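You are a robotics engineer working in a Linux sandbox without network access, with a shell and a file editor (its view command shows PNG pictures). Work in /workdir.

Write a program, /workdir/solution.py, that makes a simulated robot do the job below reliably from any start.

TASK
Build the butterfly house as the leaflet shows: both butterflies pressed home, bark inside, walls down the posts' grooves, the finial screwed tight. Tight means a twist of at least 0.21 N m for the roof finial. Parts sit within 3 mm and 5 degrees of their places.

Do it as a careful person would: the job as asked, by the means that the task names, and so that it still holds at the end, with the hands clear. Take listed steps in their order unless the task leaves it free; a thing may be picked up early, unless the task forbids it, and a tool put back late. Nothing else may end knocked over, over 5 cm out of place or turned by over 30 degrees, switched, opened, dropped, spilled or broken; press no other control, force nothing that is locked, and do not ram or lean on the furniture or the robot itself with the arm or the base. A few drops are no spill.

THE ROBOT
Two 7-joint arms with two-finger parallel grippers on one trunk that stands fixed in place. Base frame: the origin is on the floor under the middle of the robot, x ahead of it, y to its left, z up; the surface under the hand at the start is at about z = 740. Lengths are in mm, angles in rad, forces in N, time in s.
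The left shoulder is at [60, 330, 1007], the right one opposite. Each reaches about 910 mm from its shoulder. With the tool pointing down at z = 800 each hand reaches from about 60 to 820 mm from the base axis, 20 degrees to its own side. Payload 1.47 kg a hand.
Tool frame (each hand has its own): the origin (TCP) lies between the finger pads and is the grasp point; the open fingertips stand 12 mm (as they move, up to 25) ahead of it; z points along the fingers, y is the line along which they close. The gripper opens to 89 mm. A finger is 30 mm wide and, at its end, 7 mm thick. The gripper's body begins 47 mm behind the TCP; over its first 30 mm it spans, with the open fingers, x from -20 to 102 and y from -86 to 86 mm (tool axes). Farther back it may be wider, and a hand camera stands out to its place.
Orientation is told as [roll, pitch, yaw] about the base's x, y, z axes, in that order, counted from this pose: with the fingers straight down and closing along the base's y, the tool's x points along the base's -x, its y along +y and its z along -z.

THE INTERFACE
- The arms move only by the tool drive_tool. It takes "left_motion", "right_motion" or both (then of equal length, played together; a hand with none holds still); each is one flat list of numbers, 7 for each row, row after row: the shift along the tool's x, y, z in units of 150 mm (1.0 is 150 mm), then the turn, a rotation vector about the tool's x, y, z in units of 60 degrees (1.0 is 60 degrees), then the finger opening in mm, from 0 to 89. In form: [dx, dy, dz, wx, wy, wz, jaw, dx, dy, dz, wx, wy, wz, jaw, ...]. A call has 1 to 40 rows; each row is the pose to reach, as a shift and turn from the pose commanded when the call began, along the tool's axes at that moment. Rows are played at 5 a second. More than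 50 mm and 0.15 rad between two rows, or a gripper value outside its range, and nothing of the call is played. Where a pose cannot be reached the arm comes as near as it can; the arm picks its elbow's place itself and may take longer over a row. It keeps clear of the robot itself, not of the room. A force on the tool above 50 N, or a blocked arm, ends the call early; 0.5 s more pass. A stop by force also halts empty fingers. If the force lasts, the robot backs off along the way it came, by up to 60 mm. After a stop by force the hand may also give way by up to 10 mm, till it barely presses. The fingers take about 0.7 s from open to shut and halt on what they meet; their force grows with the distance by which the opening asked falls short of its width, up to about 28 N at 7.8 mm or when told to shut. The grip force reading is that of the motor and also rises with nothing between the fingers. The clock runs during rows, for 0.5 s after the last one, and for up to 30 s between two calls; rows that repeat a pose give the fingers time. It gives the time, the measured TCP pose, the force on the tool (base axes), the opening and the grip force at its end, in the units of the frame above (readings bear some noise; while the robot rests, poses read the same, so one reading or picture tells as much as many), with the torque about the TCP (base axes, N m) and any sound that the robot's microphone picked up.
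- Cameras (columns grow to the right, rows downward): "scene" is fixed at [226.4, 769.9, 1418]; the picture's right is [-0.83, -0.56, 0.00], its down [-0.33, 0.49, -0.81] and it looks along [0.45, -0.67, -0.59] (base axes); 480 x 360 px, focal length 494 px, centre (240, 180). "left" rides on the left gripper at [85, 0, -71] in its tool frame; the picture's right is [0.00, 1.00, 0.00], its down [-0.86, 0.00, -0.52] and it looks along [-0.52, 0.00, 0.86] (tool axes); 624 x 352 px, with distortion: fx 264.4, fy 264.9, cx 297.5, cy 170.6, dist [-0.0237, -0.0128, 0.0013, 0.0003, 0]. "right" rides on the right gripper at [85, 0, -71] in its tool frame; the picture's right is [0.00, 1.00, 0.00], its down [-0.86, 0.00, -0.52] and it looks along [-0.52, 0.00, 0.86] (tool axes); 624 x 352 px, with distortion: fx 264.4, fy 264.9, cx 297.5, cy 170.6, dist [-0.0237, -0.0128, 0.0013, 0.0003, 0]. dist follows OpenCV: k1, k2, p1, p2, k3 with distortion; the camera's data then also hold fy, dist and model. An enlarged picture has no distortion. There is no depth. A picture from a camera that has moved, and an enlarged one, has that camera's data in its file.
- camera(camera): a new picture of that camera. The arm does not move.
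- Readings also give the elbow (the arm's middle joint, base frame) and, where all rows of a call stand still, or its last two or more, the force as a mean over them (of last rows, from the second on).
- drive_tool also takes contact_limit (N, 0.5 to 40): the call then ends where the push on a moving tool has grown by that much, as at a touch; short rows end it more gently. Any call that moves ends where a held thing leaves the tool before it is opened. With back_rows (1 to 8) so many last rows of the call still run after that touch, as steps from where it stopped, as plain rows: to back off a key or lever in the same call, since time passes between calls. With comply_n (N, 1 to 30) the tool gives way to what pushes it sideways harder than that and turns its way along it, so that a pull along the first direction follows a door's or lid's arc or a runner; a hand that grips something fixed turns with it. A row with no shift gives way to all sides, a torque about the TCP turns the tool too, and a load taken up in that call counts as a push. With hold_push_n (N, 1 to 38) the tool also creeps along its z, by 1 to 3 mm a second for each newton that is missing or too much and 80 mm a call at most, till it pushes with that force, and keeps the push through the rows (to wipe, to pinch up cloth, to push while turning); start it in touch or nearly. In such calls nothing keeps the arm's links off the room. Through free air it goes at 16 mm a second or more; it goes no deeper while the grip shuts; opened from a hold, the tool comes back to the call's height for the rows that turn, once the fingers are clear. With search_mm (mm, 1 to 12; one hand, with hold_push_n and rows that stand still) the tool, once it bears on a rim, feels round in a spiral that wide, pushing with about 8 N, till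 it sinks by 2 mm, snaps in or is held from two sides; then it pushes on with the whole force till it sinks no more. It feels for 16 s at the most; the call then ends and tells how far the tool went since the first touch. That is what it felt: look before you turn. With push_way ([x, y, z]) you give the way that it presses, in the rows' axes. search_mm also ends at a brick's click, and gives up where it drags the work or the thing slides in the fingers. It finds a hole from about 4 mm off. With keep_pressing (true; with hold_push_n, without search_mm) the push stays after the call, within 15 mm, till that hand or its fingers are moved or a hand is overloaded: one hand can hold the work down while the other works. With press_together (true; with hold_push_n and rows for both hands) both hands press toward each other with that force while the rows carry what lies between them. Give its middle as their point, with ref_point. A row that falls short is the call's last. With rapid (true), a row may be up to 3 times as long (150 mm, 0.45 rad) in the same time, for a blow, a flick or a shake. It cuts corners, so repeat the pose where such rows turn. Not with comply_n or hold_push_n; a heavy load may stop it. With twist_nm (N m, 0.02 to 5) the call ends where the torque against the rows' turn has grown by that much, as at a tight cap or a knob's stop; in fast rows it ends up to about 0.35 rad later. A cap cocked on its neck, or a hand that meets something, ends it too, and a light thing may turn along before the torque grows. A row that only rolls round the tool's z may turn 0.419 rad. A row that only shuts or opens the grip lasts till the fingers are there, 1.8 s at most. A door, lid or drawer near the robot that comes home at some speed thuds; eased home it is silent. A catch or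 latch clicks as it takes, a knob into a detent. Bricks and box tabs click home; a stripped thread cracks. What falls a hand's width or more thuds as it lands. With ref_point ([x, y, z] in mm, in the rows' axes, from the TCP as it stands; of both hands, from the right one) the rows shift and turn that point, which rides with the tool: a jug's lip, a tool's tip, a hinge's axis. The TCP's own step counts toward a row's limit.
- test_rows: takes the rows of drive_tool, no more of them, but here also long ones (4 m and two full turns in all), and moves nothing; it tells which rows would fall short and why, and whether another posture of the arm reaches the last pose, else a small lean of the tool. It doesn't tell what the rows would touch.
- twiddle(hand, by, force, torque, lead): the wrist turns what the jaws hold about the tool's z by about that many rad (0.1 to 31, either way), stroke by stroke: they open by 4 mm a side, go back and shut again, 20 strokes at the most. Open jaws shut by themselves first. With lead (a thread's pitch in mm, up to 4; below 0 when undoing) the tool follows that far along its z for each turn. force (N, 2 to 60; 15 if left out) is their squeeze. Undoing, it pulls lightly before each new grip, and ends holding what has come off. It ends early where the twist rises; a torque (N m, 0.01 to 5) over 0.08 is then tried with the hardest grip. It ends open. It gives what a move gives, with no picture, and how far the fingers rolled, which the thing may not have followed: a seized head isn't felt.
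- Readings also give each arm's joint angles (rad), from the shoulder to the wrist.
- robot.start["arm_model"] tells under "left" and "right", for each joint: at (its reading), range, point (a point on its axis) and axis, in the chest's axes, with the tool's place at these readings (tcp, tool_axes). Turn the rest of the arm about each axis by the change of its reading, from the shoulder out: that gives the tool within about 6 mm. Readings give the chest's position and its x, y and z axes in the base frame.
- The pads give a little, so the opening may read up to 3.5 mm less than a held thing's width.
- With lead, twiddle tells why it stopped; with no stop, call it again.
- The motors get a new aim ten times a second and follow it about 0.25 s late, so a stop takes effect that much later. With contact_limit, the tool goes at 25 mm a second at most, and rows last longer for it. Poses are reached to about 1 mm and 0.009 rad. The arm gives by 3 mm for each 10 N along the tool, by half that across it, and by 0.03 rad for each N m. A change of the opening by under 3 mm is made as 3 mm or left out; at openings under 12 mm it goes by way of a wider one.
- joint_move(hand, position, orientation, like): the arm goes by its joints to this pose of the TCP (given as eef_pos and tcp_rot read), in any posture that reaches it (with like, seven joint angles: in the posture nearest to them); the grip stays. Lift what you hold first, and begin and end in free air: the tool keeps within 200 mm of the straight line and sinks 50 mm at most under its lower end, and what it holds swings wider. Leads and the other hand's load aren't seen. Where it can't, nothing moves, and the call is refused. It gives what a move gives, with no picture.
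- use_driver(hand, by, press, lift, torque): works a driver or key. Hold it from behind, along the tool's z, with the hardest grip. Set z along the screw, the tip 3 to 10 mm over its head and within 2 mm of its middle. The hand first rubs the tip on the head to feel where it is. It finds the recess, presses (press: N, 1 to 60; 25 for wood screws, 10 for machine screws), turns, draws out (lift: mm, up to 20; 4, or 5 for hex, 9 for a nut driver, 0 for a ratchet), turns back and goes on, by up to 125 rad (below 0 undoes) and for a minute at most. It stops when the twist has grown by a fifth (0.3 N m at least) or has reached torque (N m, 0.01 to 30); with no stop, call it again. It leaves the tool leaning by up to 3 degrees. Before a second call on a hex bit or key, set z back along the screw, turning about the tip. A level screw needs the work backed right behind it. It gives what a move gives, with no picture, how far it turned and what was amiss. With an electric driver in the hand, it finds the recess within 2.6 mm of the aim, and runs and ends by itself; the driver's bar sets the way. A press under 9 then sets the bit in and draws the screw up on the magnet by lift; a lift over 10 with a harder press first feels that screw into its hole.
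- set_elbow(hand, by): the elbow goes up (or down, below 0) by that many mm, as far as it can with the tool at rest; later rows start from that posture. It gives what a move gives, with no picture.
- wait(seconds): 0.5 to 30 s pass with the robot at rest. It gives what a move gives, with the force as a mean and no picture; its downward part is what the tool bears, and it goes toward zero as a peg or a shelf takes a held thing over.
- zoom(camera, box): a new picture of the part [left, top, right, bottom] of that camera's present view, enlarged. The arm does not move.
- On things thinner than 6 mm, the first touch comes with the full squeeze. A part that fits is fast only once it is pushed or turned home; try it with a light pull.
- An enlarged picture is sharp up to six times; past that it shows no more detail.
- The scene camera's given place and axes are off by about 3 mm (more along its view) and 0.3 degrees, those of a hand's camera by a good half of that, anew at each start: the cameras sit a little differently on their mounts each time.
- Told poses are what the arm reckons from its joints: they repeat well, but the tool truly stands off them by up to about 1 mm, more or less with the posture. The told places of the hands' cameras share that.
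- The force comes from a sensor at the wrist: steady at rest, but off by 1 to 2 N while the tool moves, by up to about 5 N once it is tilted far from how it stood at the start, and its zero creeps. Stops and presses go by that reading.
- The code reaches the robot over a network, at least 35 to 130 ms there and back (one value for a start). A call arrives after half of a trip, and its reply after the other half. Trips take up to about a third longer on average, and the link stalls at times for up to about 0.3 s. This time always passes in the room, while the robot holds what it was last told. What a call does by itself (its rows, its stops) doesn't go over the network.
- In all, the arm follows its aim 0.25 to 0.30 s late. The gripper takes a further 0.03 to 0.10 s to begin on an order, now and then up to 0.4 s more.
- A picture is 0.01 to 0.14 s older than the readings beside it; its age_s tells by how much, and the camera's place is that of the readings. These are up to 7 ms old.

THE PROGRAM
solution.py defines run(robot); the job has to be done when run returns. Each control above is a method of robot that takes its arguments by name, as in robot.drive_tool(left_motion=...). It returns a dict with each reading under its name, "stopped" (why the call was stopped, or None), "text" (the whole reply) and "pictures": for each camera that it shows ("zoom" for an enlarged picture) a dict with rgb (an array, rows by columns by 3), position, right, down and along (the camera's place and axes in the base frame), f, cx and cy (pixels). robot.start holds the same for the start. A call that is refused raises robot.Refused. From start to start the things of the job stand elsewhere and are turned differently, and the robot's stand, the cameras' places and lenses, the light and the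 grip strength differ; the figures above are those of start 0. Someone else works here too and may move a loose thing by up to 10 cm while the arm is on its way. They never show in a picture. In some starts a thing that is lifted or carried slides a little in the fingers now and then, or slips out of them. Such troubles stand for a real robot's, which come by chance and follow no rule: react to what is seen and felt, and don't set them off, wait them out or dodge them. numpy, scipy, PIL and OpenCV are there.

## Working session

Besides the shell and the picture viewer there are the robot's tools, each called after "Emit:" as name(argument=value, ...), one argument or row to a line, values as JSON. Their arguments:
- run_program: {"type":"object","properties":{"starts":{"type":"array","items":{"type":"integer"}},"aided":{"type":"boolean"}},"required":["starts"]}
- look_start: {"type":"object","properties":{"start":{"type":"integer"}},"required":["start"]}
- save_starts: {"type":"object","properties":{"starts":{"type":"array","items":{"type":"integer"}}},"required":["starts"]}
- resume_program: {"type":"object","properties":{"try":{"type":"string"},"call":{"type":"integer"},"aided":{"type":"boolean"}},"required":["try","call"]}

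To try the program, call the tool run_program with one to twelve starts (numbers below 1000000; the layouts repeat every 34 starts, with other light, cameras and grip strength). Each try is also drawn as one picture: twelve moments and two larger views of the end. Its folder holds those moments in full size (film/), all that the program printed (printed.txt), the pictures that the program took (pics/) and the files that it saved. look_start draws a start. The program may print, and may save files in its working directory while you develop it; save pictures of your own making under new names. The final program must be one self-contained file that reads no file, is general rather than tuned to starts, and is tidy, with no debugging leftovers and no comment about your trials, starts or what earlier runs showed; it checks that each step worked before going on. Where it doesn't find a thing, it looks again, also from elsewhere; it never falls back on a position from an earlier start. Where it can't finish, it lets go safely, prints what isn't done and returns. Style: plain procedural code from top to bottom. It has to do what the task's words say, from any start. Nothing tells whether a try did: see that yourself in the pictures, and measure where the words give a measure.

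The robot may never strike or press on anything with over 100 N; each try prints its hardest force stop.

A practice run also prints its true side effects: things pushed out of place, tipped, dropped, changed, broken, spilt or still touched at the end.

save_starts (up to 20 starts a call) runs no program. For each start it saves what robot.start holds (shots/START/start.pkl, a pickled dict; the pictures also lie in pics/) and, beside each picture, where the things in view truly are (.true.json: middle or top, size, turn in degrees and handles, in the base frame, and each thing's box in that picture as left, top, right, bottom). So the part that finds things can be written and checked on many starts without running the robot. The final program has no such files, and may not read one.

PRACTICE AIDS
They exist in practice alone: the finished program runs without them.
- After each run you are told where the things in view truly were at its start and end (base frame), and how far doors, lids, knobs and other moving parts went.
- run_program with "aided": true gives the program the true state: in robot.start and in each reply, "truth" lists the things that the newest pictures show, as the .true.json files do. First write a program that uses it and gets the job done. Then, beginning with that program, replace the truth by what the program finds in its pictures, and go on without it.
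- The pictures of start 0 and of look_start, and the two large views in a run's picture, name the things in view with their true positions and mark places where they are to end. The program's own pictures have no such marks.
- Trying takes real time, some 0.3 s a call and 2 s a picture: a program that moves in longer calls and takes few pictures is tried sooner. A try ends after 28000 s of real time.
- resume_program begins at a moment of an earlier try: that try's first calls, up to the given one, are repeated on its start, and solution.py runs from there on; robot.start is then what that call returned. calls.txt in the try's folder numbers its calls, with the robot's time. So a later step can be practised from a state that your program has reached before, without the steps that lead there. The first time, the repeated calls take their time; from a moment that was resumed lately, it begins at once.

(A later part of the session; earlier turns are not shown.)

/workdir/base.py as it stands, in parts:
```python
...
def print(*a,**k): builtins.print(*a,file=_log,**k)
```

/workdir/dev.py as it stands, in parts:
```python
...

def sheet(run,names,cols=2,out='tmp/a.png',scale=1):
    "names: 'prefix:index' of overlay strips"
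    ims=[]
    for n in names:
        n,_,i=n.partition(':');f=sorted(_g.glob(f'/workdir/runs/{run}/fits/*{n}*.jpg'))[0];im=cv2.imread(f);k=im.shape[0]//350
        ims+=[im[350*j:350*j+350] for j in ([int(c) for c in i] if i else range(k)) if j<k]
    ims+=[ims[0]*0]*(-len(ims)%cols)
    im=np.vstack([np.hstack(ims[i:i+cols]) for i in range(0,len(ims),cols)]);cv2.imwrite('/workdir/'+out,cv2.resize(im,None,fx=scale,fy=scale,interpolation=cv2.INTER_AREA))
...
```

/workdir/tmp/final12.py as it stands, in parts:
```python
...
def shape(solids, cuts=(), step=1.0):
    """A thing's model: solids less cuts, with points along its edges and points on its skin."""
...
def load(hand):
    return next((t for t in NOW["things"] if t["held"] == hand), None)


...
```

Emit:
run_program(
  starts=[46,47,48,49,50,51,52,53,54,55],
  aided=false,
)

```text
start 46: the program ran to its end; ended at 1492 s after 1115 calls; force stops 0; side effects: none; picture: runs/033_start46/film.png
truly, at the start (base frame, mm): butterfly house floor middle [573.0, -45.0, 862.0], turned -92.0 degrees; grooved corner post middle [496.0, 244.0, 829.0], turned 97.0 degrees; grooved corner post middle [502.0, 195.0, 829.0], turned 97.0 degrees; grooved corner post middle [508.0, 145.0, 829.0], turned -173.0 degrees; grooved corner post middle [514.0, 95.0, 829.0], turned -173.0 degrees; plain back wall middle [702.0, 245.0, 821.0], turned -75.0 degrees; one-slot side wall middle [605.0, 220.0, 821.0], turned -75.0 degrees; one-slot side wall middle [728.0, 145.0, 821.0], turned -75.0 degrees; three-slot front wall middle [632.0, 120.0, 821.0], turned -75.0 degrees; bark strip middle [510.0, -215.0, 810.0], turned -90.0 degrees; bark strip middle [510.0, -265.0, 810.0], turned -90.0 degrees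; butterfly house roof middle [685.0, -243.0, 774.0], turned -102.0 degrees; copper nectar cup middle [663.0, -363.0, 754.0], turned -180.0 degrees; roof finial middle [716.0, -401.0, 754.0], turned 9.0 degrees; orange stem butterfly middle [587.0, -470.0, 752.0], turned 1.0 degrees; blue stem butterfly middle [431.0, -403.0, 752.0], turned 153.0 degrees
truly, at the end (base frame, mm): butterfly house floor middle [519.0, -52.0, 862.0], turned -90.0 degrees; grooved corner post middle [507.0, -97.0, 829.0], turned 0.0 degrees; grooved corner post middle [507.0, -7.0, 829.0], turned -90.0 degrees; grooved corner post middle [597.0, -7.0, 829.0], turned -180.0 degrees; grooved corner post middle [597.0, -97.0, 829.0], turned 90.0 degrees; plain back wall middle [597.0, -53.0, 835.0], turned -90.0 degrees; one-slot side wall middle [552.0, -7.0, 835.0], turned 180.0 degrees; one-slot side wall middle [552.0, -97.0, 835.0], turned 180.0 degrees; three-slot front wall middle [507.0, -52.0, 835.0], turned -90.0 degrees; bark strip middle [552.0, -33.0, 810.0], turned -90.0 degrees; bark strip middle [553.0, -71.0, 810.0], turned 90.0 degrees; butterfly house roof middle [552.0, -52.0, 937.0], turned -90.0 degrees; copper nectar cup middle [455.0, -52.0, 762.0], turned -142.0 degrees; roof finial middle [552.0, -52.0, 992.0], turned 168.0 degrees; orange stem butterfly middle [446.0, 0.0, 779.0], turned -91.0 degrees; blue stem butterfly middle [446.0, -104.0, 779.0], turned -90.0 degrees
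the arm stopped on its way; trying again
The butterfly house is built.

start 47: the program ran to its end; ended at 1703 s after 1278 calls; force stops 0; side effects: none; picture: runs/033_start47/film.png
truly, at the start (base frame, mm): butterfly house floor middle [563.0, 63.0, 862.0], turned 91.0 degrees; grooved corner post middle [514.0, 339.0, 829.0], turned 98.0 degrees; grooved corner post middle [520.0, 290.0, 829.0], turned 98.0 degrees; grooved corner post middle [527.0, 240.0, 829.0], turned -172.0 degrees; grooved corner post middle [534.0, 191.0, 829.0], turned -172.0 degrees; plain back wall middle [716.0, 351.0, 821.0], turned -66.0 degrees; one-slot side wall middle [624.0, 311.0, 821.0], turned -66.0 degrees; one-slot side wall middle [757.0, 255.0, 821.0], turned -66.0 degrees; three-slot front wall middle [666.0, 215.0, 821.0], turned -66.0 degrees; bark strip middle [463.0, -119.0, 810.0], turned -87.0 degrees; bark strip middle [466.0, -169.0, 810.0], turned -87.0 degrees; butterfly house roof middle [720.0, -147.0, 774.0], turned -169.0 degrees; copper nectar cup middle [704.0, -285.0, 754.0], turned -26.0 degrees; roof finial middle [569.0, -260.0, 754.0], turned -80.0 degrees; orange stem butterfly middle [798.0, -277.0, 752.0], turned -21.0 degrees; blue stem butterfly middle [580.0, -66.0, 752.0], turned 6.0 degrees
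truly, at the end (base frame, mm): butterfly house floor middle [518.0, 58.0, 862.0], turned -90.0 degrees; grooved corner post middle [596.0, 14.0, 829.0], turned 90.0 degrees; grooved corner post middle [506.0, 14.0, 829.0], turned 0.0 degrees; grooved corner post middle [505.0, 104.0, 829.0], turned -91.0 degrees; grooved corner post middle [595.0, 104.0, 829.0], turned 180.0 degrees; one-slot side wall middle [551.0, 103.0, 835.0], turned -180.0 degrees; one-slot side wall middle [551.0, 14.0, 835.0], turned 0.0 degrees; three-slot front wall middle [505.0, 59.0, 835.0], turned -89.0 degrees; bark strip middle [551.0, 39.0, 810.0], turned 90.0 degrees; bark strip middle [551.0, 78.0, 810.0], turned -89.0 degrees; butterfly house roof middle [550.0, 59.0, 937.0], turned -180.0 degrees; copper nectar cup middle [453.0, 57.0, 762.0], turned -51.0 degrees; roof finial middle [551.0, 59.0, 992.0], turned 63.0 degrees; orange stem butterfly middle [444.0, 110.0, 779.0], turned -89.0 degrees; blue stem butterfly middle [445.0, 6.0, 779.0], turned -90.0 degrees
the arm stopped on its way; trying again
the cup slipped out of the fingers; trying again
the cup slipped out of the fingers; trying again
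the orange butterfly slipped out of the fingers; trying again
The butterfly house is built.

start 48: the program ran to its end; ended at 1767 s after 1329 calls; force stops 0; side effects: none; picture: runs/033_start48/film.png
truly, at the start (base frame, mm): butterfly house floor middle [664.0, 7.0, 862.0], turned 160.0 degrees; grooved corner post middle [457.0, 331.0, 829.0], turned 116.0 degrees; grooved corner post middle [478.0, 286.0, 829.0], turned 116.0 degrees; grooved corner post middle [500.0, 241.0, 829.0], turned -154.0 degrees; grooved corner post middle [522.0, 196.0, 829.0], turned -154.0 degrees; plain back wall middle [808.0, 303.0, 821.0], turned -103.0 degrees; one-slot side wall middle [710.0, 325.0, 821.0], turned -103.0 degrees; one-slot side wall middle [785.0, 202.0, 821.0], turned -103.0 degrees; three-slot front wall middle [687.0, 224.0, 821.0], turned -103.0 degrees; bark strip middle [557.0, -165.0, 810.0], turned -92.0 degrees; bark strip middle [555.0, -214.0, 810.0], turned -92.0 degrees; butterfly house roof middle [703.0, -237.0, 774.0], turned -89.0 degrees; copper nectar cup middle [823.0, -161.0, 754.0], turned 75.0 degrees; roof finial middle [448.0, -281.0, 754.0], turned -125.0 degrees; orange stem butterfly middle [517.0, -15.0, 752.0], turned -159.0 degrees; blue stem butterfly middle [671.0, -386.0, 752.0], turned -97.0 degrees
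truly, at the end (base frame, mm): butterfly house floor middle [561.0, 5.0, 862.0], turned 90.0 degrees; grooved corner post middle [573.0, -40.0, 829.0], turned 91.0 degrees; grooved corner post middle [483.0, -41.0, 829.0], turned 0.0 degrees; grooved corner post middle [573.0, 50.0, 829.0], turned -180.0 degrees; grooved corner post middle [483.0, 50.0, 829.0], turned -90.0 degrees; plain back wall middle [483.0, 4.0, 835.0], turned -90.0 degrees; one-slot side wall middle [528.0, -41.0, 835.0], turned 1.0 degrees; one-slot side wall middle [528.0, 50.0, 835.0], turned -180.0 degrees; three-slot front wall middle [573.0, 5.0, 835.0], turned 90.0 degrees; bark strip middle [528.0, 23.0, 810.0], turned 90.0 degrees; bark strip middle [528.0, -14.0, 810.0], turned 90.0 degrees; butterfly house roof middle [527.0, 5.0, 937.0], turned -89.0 degrees; copper nectar cup middle [626.0, 6.0, 762.0], turned 164.0 degrees; roof finial middle [528.0, 5.0, 992.0], turned -29.0 degrees; orange stem butterfly middle [634.0, -47.0, 779.0], turned 91.0 degrees; blue stem butterfly middle [634.0, 57.0, 779.0], turned 90.0 degrees
no part can be brought to its seat; trying again
the arm stopped on its way; trying again
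the finial slipped out of the fingers; trying again
The butterfly house is built.

start 49: the program ran to its end; ended at 1554 s after 1118 calls; force stops 0; side effects: none; picture: runs/033_start49/film.png
truly, at the start (base frame, mm): butterfly house floor middle [542.0, 20.0, 862.0], turned -178.0 degrees; grooved corner post middle [490.0, 361.0, 829.0], turned 112.0 degrees; grooved corner post middle [509.0, 315.0, 829.0], turned 112.0 degrees; grooved corner post middle [527.0, 268.0, 829.0], turned -158.0 degrees; grooved corner post middle [546.0, 222.0, 829.0], turned -158.0 degrees; plain back wall middle [788.0, 225.0, 821.0], turned -75.0 degrees; one-slot side wall middle [691.0, 199.0, 821.0], turned -75.0 degrees; one-slot side wall middle [815.0, 124.0, 821.0], turned -75.0 degrees; three-slot front wall middle [718.0, 98.0, 821.0], turned -75.0 degrees; bark strip middle [516.0, -213.0, 810.0], turned -97.0 degrees; bark strip middle [510.0, -262.0, 810.0], turned -97.0 degrees; butterfly house roof middle [655.0, -182.0, 774.0], turned -98.0 degrees; copper nectar cup middle [671.0, -418.0, 754.0], turned 81.0 degrees; roof finial middle [813.0, -154.0, 754.0], turned 54.0 degrees; orange stem butterfly middle [531.0, -132.0, 752.0], turned -85.0 degrees; blue stem butterfly middle [665.0, -343.0, 752.0], turned 151.0 degrees
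truly, at the end (base frame, mm): butterfly house floor middle [565.0, 6.0, 862.0], turned 90.0 degrees; grooved corner post middle [577.0, -39.0, 829.0], turned 90.0 degrees; grooved corner post middle [487.0, -38.0, 829.0], turned 0.0 degrees; grooved corner post middle [578.0, 51.0, 829.0], turned 179.0 degrees; grooved corner post middle [488.0, 52.0, 829.0], turned -90.0 degrees; plain back wall middle [487.0, 7.0, 835.0], turned -91.0 degrees; one-slot side wall middle [532.0, -39.0, 835.0], turned 180.0 degrees; one-slot side wall middle [533.0, 51.0, 835.0], turned 180.0 degrees; three-slot front wall middle [577.0, 6.0, 835.0], turned -90.0 degrees; bark strip middle [532.0, 25.0, 810.0], turned -90.0 degrees; bark strip middle [533.0, -12.0, 810.0], turned -90.0 degrees; butterfly house roof middle [532.0, 6.0, 937.0], turned -91.0 degrees; copper nectar cup middle [631.0, 6.0, 762.0], turned 122.0 degrees; roof finial middle [532.0, 7.0, 992.0], turned 134.0 degrees; orange stem butterfly middle [638.0, -46.0, 779.0], turned 90.0 degrees; blue stem butterfly middle [639.0, 58.0, 779.0], turned 90.0 degrees
the roof is not where it was; trying again
The butterfly house is built.

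start 50: the program ran to its end; ended at 1557 s after 1140 calls; force stops 1, the hardest at 50 N; side effects: none; picture: runs/033_start50/film.png
truly, at the start (base frame, mm): butterfly house floor middle [558.0, 62.0, 862.0], turned 101.0 degrees; grooved corner post middle [513.0, 351.0, 829.0], turned 91.0 degrees; grooved corner post middle [514.0, 301.0, 829.0], turned 91.0 degrees; grooved corner post middle [515.0, 251.0, 829.0], turned -179.0 degrees; grooved corner post middle [515.0, 201.0, 829.0], turned -179.0 degrees; plain back wall middle [811.0, 360.0, 821.0], turned -101.0 degrees; one-slot side wall middle [713.0, 378.0, 821.0], turned -101.0 degrees; one-slot side wall middle [792.0, 258.0, 821.0], turned -101.0 degrees; three-slot front wall middle [694.0, 276.0, 821.0], turned -101.0 degrees; bark strip middle [529.0, -146.0, 810.0], turned -88.0 degrees; bark strip middle [531.0, -196.0, 810.0], turned -88.0 degrees; butterfly house roof middle [776.0, -145.0, 774.0], turned 105.0 degrees; copper nectar cup middle [731.0, -359.0, 754.0], turned 152.0 degrees; roof finial middle [640.0, -83.0, 754.0], turned -179.0 degrees; orange stem butterfly middle [613.0, -191.0, 752.0], turned 73.0 degrees; blue stem butterfly middle [453.0, -261.0, 752.0], turned -113.0 degrees
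truly, at the end (base frame, mm): butterfly house floor middle [521.0, 26.0, 862.0], turned -90.0 degrees; grooved corner post middle [599.0, -19.0, 829.0], turned 89.0 degrees; grooved corner post middle [509.0, -19.0, 829.0], turned 0.0 degrees; grooved corner post middle [509.0, 72.0, 829.0], turned -90.0 degrees; grooved corner post middle [599.0, 71.0, 830.0], turned 180.0 degrees; plain back wall middle [599.0, 26.0, 835.0], turned -90.0 degrees; one-slot side wall middle [554.0, -19.0, 835.0], turned -180.0 degrees; three-slot front wall middle [509.0, 27.0, 835.0], turned -90.0 degrees; bark strip middle [554.0, 45.0, 810.0], turned -90.0 degrees; bark strip middle [554.0, 7.0, 810.0], turned 90.0 degrees; butterfly house roof middle [553.0, 26.0, 937.0], turned 180.0 degrees; copper nectar cup middle [456.0, 27.0, 762.0], turned -79.0 degrees; roof finial middle [554.0, 26.0, 992.0], turned -28.0 degrees; orange stem butterfly middle [448.0, 79.0, 779.0], turned -90.0 degrees; blue stem butterfly middle [448.0, -25.0, 779.0], turned -91.0 degrees; post rack middle [514.0, 276.0, 750.0], turned -89.0 degrees
the arm stopped on its way; trying again
the cup slipped out of the fingers; trying again
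the fingers did not get hold of the roof; trying again
The butterfly house is built.

start 51: the program ran to its end; ended at 1939 s after 1561 calls; force stops 1, the hardest at 50 N; side effects: none; picture: runs/033_start51/film.png
truly, at the start (base frame, mm): butterfly house floor middle [697.0, 123.0, 862.0], turned 61.0 degrees; grooved corner post middle [476.0, 300.0, 829.0], turned 88.0 degrees; grooved corner post middle [474.0, 250.0, 829.0], turned 88.0 degrees; grooved corner post middle [472.0, 200.0, 829.0], turned 178.0 degrees; grooved corner post middle [471.0, 150.0, 829.0], turned 178.0 degrees; plain back wall middle [833.0, 410.0, 821.0], turned -93.0 degrees; one-slot side wall middle [733.0, 415.0, 821.0], turned -93.0 degrees; one-slot side wall middle [828.0, 306.0, 821.0], turned -93.0 degrees; three-slot front wall middle [728.0, 311.0, 821.0], turned -93.0 degrees; bark strip middle [514.0, -77.0, 810.0], turned -84.0 degrees; bark strip middle [520.0, -126.0, 810.0], turned -84.0 degrees; butterfly house roof middle [676.0, -131.0, 774.0], turned 84.0 degrees; copper nectar cup middle [770.0, -314.0, 754.0], turned 9.0 degrees; roof finial middle [629.0, -271.0, 754.0], turned 79.0 degrees; orange stem butterfly middle [499.0, 38.0, 752.0], turned -147.0 degrees; blue stem butterfly middle [642.0, -336.0, 752.0], turned 63.0 degrees
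truly, at the end (base frame, mm): butterfly house floor middle [625.0, 163.0, 862.0], turned 90.0 degrees; grooved corner post middle [638.0, 118.0, 829.0], turned 91.0 degrees; grooved corner post middle [548.0, 117.0, 829.0], turned 0.0 degrees; grooved corner post middle [547.0, 207.0, 829.0], turned -90.0 degrees; grooved corner post middle [637.0, 207.0, 829.0], turned -180.0 degrees; plain back wall middle [547.0, 162.0, 835.0], turned -90.0 degrees; one-slot side wall middle [593.0, 117.0, 835.0], turned -180.0 degrees; one-slot side wall middle [592.0, 207.0, 835.0], turned -180.0 degrees; three-slot front wall middle [637.0, 163.0, 835.0], turned -90.0 degrees; bark strip middle [592.0, 181.0, 810.0], turned -90.0 degrees; bark strip middle [593.0, 143.0, 810.0], turned -90.0 degrees; butterfly house roof middle [593.0, 163.0, 937.0], turned 0.0 degrees; copper nectar cup middle [691.0, 163.0, 762.0], turned 107.0 degrees; roof finial middle [592.0, 162.0, 992.0], turned 153.0 degrees; orange stem butterfly middle [698.0, 111.0, 779.0], turned 90.0 degrees; blue stem butterfly middle [698.0, 215.0, 779.0], turned 90.0 degrees
the fingers did not get hold of the blue butterfly; trying again
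the arm stopped on its way; trying again
the back wall slipped out of the fingers; trying again
the finial does not sit in the fingers as it should; trying again
the finial does not sit in the fingers as it should; trying again
no part can be brought to its seat; trying again
the finial is not where it was; trying again
The butterfly house is built.

start 52: the program ran to its end; ended at 1564 s after 1077 calls; force stops 0; side effects: none; picture: runs/033_start52/film.png
truly, at the start (base frame, mm): butterfly house floor middle [616.0, 124.0, 862.0], turned 85.0 degrees; grooved corner post middle [488.0, 396.0, 829.0], turned 124.0 degrees; grooved corner post middle [516.0, 354.0, 829.0], turned 124.0 degrees; grooved corner post middle [543.0, 312.0, 829.0], turned -146.0 degrees; grooved corner post middle [571.0, 271.0, 829.0], turned -146.0 degrees; plain back wall middle [768.0, 424.0, 821.0], turned -73.0 degrees; one-slot side wall middle [672.0, 395.0, 821.0], turned -73.0 degrees; one-slot side wall middle [799.0, 325.0, 821.0], turned -73.0 degrees; three-slot front wall middle [703.0, 296.0, 821.0], turned -73.0 degrees; bark strip middle [464.0, -81.0, 810.0], turned -79.0 degrees; bark strip middle [473.0, -130.0, 810.0], turned -79.0 degrees; butterfly house roof middle [712.0, -72.0, 774.0], turned -84.0 degrees; copper nectar cup middle [760.0, -187.0, 754.0], turned -172.0 degrees; roof finial middle [586.0, -21.0, 754.0], turned -107.0 degrees; orange stem butterfly middle [640.0, -353.0, 752.0], turned -152.0 degrees; blue stem butterfly middle [623.0, -210.0, 752.0], turned -54.0 degrees
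truly, at the end (base frame, mm): butterfly house floor middle [564.0, 116.0, 862.0], turned 90.0 degrees; grooved corner post middle [486.0, 71.0, 829.0], turned 0.0 degrees; grooved corner post middle [576.0, 72.0, 829.0], turned 91.0 degrees; grooved corner post middle [575.0, 161.0, 829.0], turned 180.0 degrees; grooved corner post middle [486.0, 161.0, 829.0], turned -90.0 degrees; plain back wall middle [486.0, 116.0, 835.0], turned -90.0 degrees; one-slot side wall middle [531.0, 71.0, 835.0], turned 0.0 degrees; one-slot side wall middle [531.0, 161.0, 835.0], turned 180.0 degrees; three-slot front wall middle [576.0, 116.0, 835.0], turned -90.0 degrees; bark strip middle [531.0, 135.0, 810.0], turned -90.0 degrees; bark strip middle [531.0, 97.0, 810.0], turned -90.0 degrees; butterfly house roof middle [530.0, 116.0, 937.0], turned -90.0 degrees; copper nectar cup middle [629.0, 117.0, 762.0], turned -131.0 degrees; roof finial middle [531.0, 116.0, 992.0], turned 135.0 degrees; orange stem butterfly middle [637.0, 65.0, 779.0], turned 90.0 degrees; blue stem butterfly middle [637.0, 169.0, 779.0], turned 90.0 degrees
The butterfly house is built.

start 53: the program ran to its end; ended at 1581 s after 1171 calls; force stops 0; side effects: none; picture: runs/033_start53/film.png
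truly, at the start (base frame, mm): butterfly house floor middle [692.0, 168.0, 862.0], turned 95.0 degrees; grooved corner post middle [495.0, 426.0, 829.0], turned 106.0 degrees; grooved corner post middle [509.0, 378.0, 829.0], turned 106.0 degrees; grooved corner post middle [522.0, 330.0, 829.0], turned -164.0 degrees; grooved corner post middle [536.0, 281.0, 829.0], turned -164.0 degrees; plain back wall middle [721.0, 433.0, 821.0], turned -85.0 degrees; one-slot side wall middle [622.0, 425.0, 821.0], turned -85.0 degrees; one-slot side wall middle [730.0, 330.0, 821.0], turned -85.0 degrees; three-slot front wall middle [630.0, 321.0, 821.0], turned -85.0 degrees; bark strip middle [496.0, 26.0, 810.0], turned -89.0 degrees; bark strip middle [497.0, -24.0, 810.0], turned -89.0 degrees; butterfly house roof middle [702.0, -79.0, 774.0], turned -151.0 degrees; copper nectar cup middle [770.0, -280.0, 754.0], turned -54.0 degrees; roof finial middle [605.0, -222.0, 754.0], turned 83.0 degrees; orange stem butterfly middle [518.0, 215.0, 752.0], turned 4.0 degrees; blue stem butterfly middle [589.0, -306.0, 752.0], turned 13.0 degrees
truly, at the end (base frame, mm): butterfly house floor middle [604.0, 146.0, 862.0], turned 91.0 degrees; grooved corner post middle [616.0, 101.0, 829.0], turned 90.0 degrees; grooved corner post middle [526.0, 100.0, 829.0], turned 1.0 degrees; grooved corner post middle [525.0, 190.0, 829.0], turned -89.0 degrees; grooved corner post middle [615.0, 191.0, 829.0], turned -179.0 degrees; plain back wall middle [525.0, 145.0, 835.0], turned -89.0 degrees; one-slot side wall middle [571.0, 101.0, 835.0], turned -179.0 degrees; one-slot side wall middle [570.0, 190.0, 835.0], turned 1.0 degrees; three-slot front wall middle [615.0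, 146.0, 835.0], turned -89.0 degrees; bark strip middle [571.0, 165.0, 810.0], turned 91.0 degrees; bark strip middle [570.0, 127.0, 810.0], turned -89.0 degrees; butterfly house roof middle [571.0, 146.0, 937.0], turned -180.0 degrees; copper nectar cup middle [669.0, 147.0, 762.0], turned -94.0 degrees; roof finial middle [571.0, 146.0, 992.0], turned 135.0 degrees; orange stem butterfly middle [677.0, 95.0, 779.0], turned 91.0 degrees; blue stem butterfly middle [676.0, 199.0, 779.0], turned 90.0 degrees
the fingers did not get hold of the cup; trying again
The butterfly house is built.

start 54: the program ran to its end; ended at 1418 s after 1123 calls; force stops 0; side effects: none; picture: runs/033_start54/film.png
truly, at the start (base frame, mm): butterfly house floor middle [652.0, 50.0, 862.0], turned -90.0 degrees; grooved corner post middle [481.0, 340.0, 829.0], turned 122.0 degrees; grooved corner post middle [508.0, 298.0, 829.0], turned 122.0 degrees; grooved corner post middle [535.0, 256.0, 829.0], turned -148.0 degrees; grooved corner post middle [561.0, 213.0, 829.0], turned -148.0 degrees; plain back wall middle [792.0, 337.0, 821.0], turned -93.0 degrees; one-slot side wall middle [692.0, 342.0, 821.0], turned -93.0 degrees; one-slot side wall middle [787.0, 233.0, 821.0], turned -93.0 degrees; three-slot front wall middle [687.0, 239.0, 821.0], turned -93.0 degrees; bark strip middle [509.0, -137.0, 810.0], turned -88.0 degrees; bark strip middle [511.0, -187.0, 810.0], turned -88.0 degrees; butterfly house roof middle [659.0, -135.0, 774.0], turned -84.0 degrees; copper nectar cup middle [439.0, -233.0, 754.0], turned 179.0 degrees; roof finial middle [751.0, -272.0, 754.0], turned -173.0 degrees; orange stem butterfly middle [683.0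, -320.0, 752.0], turned -2.0 degrees; blue stem butterfly middle [633.0, -314.0, 752.0], turned -76.0 degrees
truly, at the end (base frame, mm): butterfly house floor middle [518.0, 53.0, 862.0], turned -90.0 degrees; grooved corner post middle [596.0, 9.0, 829.0], turned 91.0 degrees; grooved corner post middle [507.0, 8.0, 829.0], turned 0.0 degrees; grooved corner post middle [596.0, 98.0, 829.0], turned -180.0 degrees; grooved corner post middle [506.0, 98.0, 829.0], turned -89.0 degrees; plain back wall middle [596.0, 54.0, 835.0], turned -90.0 degrees; one-slot side wall middle [551.0, 98.0, 835.0], turned 0.0 degrees; one-slot side wall middle [552.0, 8.0, 835.0], turned 1.0 degrees; three-slot front wall middle [506.0, 54.0, 835.0], turned -89.0 degrees; bark strip middle [551.0, 34.0, 810.0], turned 92.0 degrees; bark strip middle [551.0, 73.0, 810.0], turned -90.0 degrees; butterfly house roof middle [551.0, 53.0, 937.0], turned -90.0 degrees; copper nectar cup middle [454.0, 53.0, 762.0], turned -179.0 degrees; roof finial middle [551.0, 53.0, 992.0], turned -13.0 degrees; orange stem butterfly middle [445.0, 104.0, 779.0], turned -90.0 degrees; blue stem butterfly middle [446.0, 0.0, 779.0], turned -89.0 degrees
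the finial is not where it was; trying again
The butterfly house is built.

start 55: the program ran to its end; ended at 2053 s after 1702 calls; force stops 1, the hardest at 50 N; side effects: none; picture: runs/033_start55/film.png
truly, at the start (base frame, mm): butterfly house floor middle [677.0, 98.0, 862.0], turned -106.0 degrees; grooved corner post middle [495.0, 388.0, 829.0], turned 103.0 degrees; grooved corner post middle [506.0, 339.0, 829.0], turned 103.0 degrees; grooved corner post middle [517.0, 291.0, 829.0], turned -167.0 degrees; grooved corner post middle [528.0, 242.0, 829.0], turned -167.0 degrees; plain back wall middle [784.0, 369.0, 821.0], turned -104.0 degrees; one-slot side wall middle [686.0, 393.0, 821.0], turned -104.0 degrees; one-slot side wall middle [759.0, 268.0, 821.0], turned -104.0 degrees; three-slot front wall middle [662.0, 292.0, 821.0], turned -104.0 degrees; bark strip middle [510.0, -65.0, 810.0], turned -90.0 degrees; bark strip middle [510.0, -115.0, 810.0], turned -90.0 degrees; butterfly house roof middle [660.0, -108.0, 774.0], turned 77.0 degrees; copper nectar cup middle [537.0, -325.0, 754.0], turned -174.0 degrees; roof finial middle [499.0, 74.0, 754.0], turned 82.0 degrees; orange stem butterfly middle [711.0, -285.0, 752.0], turned -170.0 degrees; blue stem butterfly middle [599.0, -310.0, 752.0], turned 25.0 degrees
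truly, at the end (base frame, mm): butterfly house floor middle [558.0, 102.0, 862.0], turned -89.0 degrees; grooved corner post middle [547.0, 56.0, 829.0], turned 1.0 degrees; grooved corner post middle [546.0, 146.0, 829.0], turned -89.0 degrees; grooved corner post middle [636.0, 148.0, 829.0], turned -179.0 degrees; grooved corner post middle [637.0, 58.0, 829.0], turned 91.0 degrees; plain back wall middle [637.0, 103.0, 835.0], turned -89.0 degrees; one-slot side wall middle [591.0, 147.0, 835.0], turned -179.0 degrees; one-slot side wall middle [592.0, 57.0, 835.0], turned -179.0 degrees; three-slot front wall middle [547.0, 101.0, 835.0], turned -89.0 degrees; bark strip middle [591.0, 121.0, 810.0], turned -89.0 degrees; bark strip middle [592.0, 83.0, 810.0], turned 91.0 degrees; butterfly house roof middle [592.0, 102.0, 937.0], turned 1.0 degrees; copper nectar cup middle [493.0, 101.0, 762.0], turned -6.0 degrees; roof finial middle [591.0, 102.0, 992.0], turned -29.0 degrees; orange stem butterfly middle [484.0, 152.0, 779.0], turned -89.0 degrees; blue stem butterfly middle [486.0, 48.0, 779.0], turned -89.0 degrees
the arm stopped on its way; trying again
the finial slipped out of the fingers; trying again
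the arm stopped on its way; trying again
the cup slipped out of the fingers; trying again
the arm stopped on its way; trying again
the blue butterfly slipped out of the fingers; trying again
the arm stopped on its way; trying again
the cup slipped out of the fingers; trying again
The butterfly house is built.
```

```bash
cd /workdir
ls runs/033_start47 runs/033_start47/film; tail -25 runs/033_start47/calls.txt | cut -c1-260; cat runs/033_start47/printed.txt | tail -5; cmp solution.py tmp/final12.py && echo same
```

```text
runs/033_start47:
calls.txt
film
film.png
pics
printed.txt
solution.py

runs/033_start47/film:
00_0s.png
01_74s.png
02_111s.png
03_189s.png
04_266s.png
05_416s.png
06_574s.png
07_826s.png
08_967s.png
09_1189s.png
10_1390s.png
11_1703s.png
1254 1557.9 s wait
1255 1558.0 s zoom
1256 1560.3 s drive_tool
1257 1563.3 s drive_tool
1258 1566.2 s drive_tool
1259 1568.8 s drive_tool
1260 1621.4 s twiddle
1261 1679.8 s twiddle
1262 1680.9 s wait
1263 1683.3 s drive_tool
1264 1684.1 s drive_tool
1265 1684.9 s drive_tool
1266 1685.7 s drive_tool
1267 1687.5 s drive_tool
1268 1688.6 s drive_tool
1269 1689.6 s drive_tool
1270 1691.4 s drive_tool
1271 1692.2 s drive_tool
1272 1693.6 s drive_tool
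1273 1694.7 s joint_move
1274 1696.9 s joint_move
1275 1698.8 s joint_move
1276 1699.7 s drive_tool
1277 1700.7 s joint_move
1278 1703.1 s joint_move
the arm stopped on its way; trying again
the cup slipped out of the fingers; trying again
the cup slipped out of the fingers; trying again
the orange butterfly slipped out of the fingers; trying again
The butterfly house is built.
same
```

```bash
cd /workdir && python - <<'EOF'
import cv2,numpy as np
ims=[]
for s in range(46,56):
    im=cv2.imread(f'runs/033_start{s}/film.png');a=im[600:1000,53:586].copy()
    import glob
    f=sorted(glob.glob(f'runs/033_start{s}/film/*'))[-1];b=cv2.imread(f);h,w=b.shape[:2]
    b=cv2.resize(b[int(.2*h):int(.85*h),int(.15*w):int(.85*w)],(400,280),interpolation=cv2.INTER_CUBIC);cv2.putText(b,str(s),(5,20),0,.7,(255,255,255),2);ims.append(b)
ims+=[ims[0]*0]*2
cv2.imwrite('tmp/a.png',np.vstack([np.hstack(ims[i:i+4]) for i in (0,4,8)]))
for s in range(46,56):
    L=[l.split() for l in open(f'runs/033_start{s}/calls.txt')]
    print(s,[round(float(b[1])-float(a[1])) for a,b in zip(L,L[1:]) if b[3]=='twiddle'])
EOF
ls runs/033_start47/pics | tail -5; ls runs/033_start47/pics | wc -l
```

```text
46 [40, 51, 64]
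47 [49, 53, 58]
48 [49, 51, 57]
49 [40, 51, 66]
50 [40, 51, 57]
51 [40, 50, 57]
52 [41, 51, 56]
53 [40, 60, 57]
54 [40, 58, 48]
55 [40, 59, 48]
989_zoom.png
990_zoom.json
990_zoom.png
991_zoom.json
991_zoom.png
904
```

View /workdir/tmp/a.png

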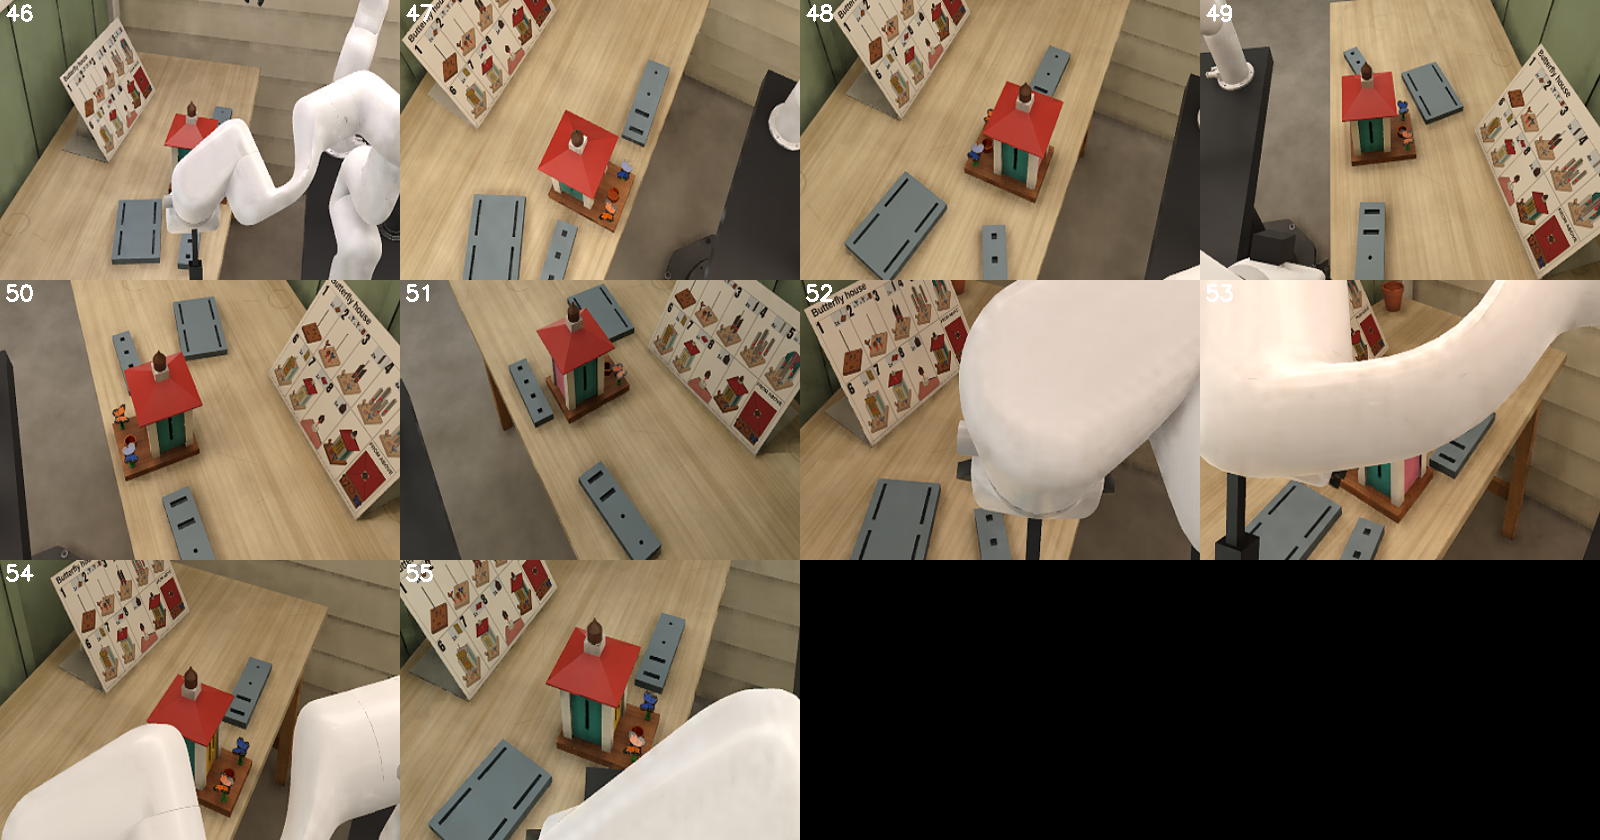

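```bash
cd /workdir && cat runs/033_start47/pics/990_zoom.json | head -c 600; echo; python - <<'EOF'
import cv2,numpy as np,glob,json,os
ims=[]
for s,c in ((47,(551,59)),(50,(554,26))):
    fs=sorted(glob.glob(f'runs/033_start{s}/pics/*.json'),key=lambda f:int(os.path.basename(f).split('_')[0]));o=[]
    for f in fs:
        j=json.load(open(f));p=np.array(j['position']);a=np.array(j['along'])
        if a[2]<-0.98 and np.hypot(*(p[:2]-c))<70 and p[2]>1100: o.append(f)
    print(s,[os.path.basename(f)[:4] for f in o][-8:])
    ims+=[cv2.resize(cv2.imread(f[:-4]+'png'),(624,350)) for f in o[-2:]]
cv2.imwrite('tmp/a.png',np.vstack([np.hstack(ims[:2]),np.hstack(ims[2:])]))
EOF
```

```text
{"position": [549.9, 17.2, 1126.0], "right": [-1.0, -0.001, -0.0022], "down": [-0.002, 0.8593, 0.5114], "along": [0.0014, 0.5114, -0.8593], "f": 664.2, "cx": 240.8, "cy": 440.3, "age_s": 0.039}
47 ['670_', '671_', '750_', '751_', '1155', '1156', '1157', '1158']
50 ['959_', '960_', '961_', '962_', '1015', '1016', '1017', '1018']
```

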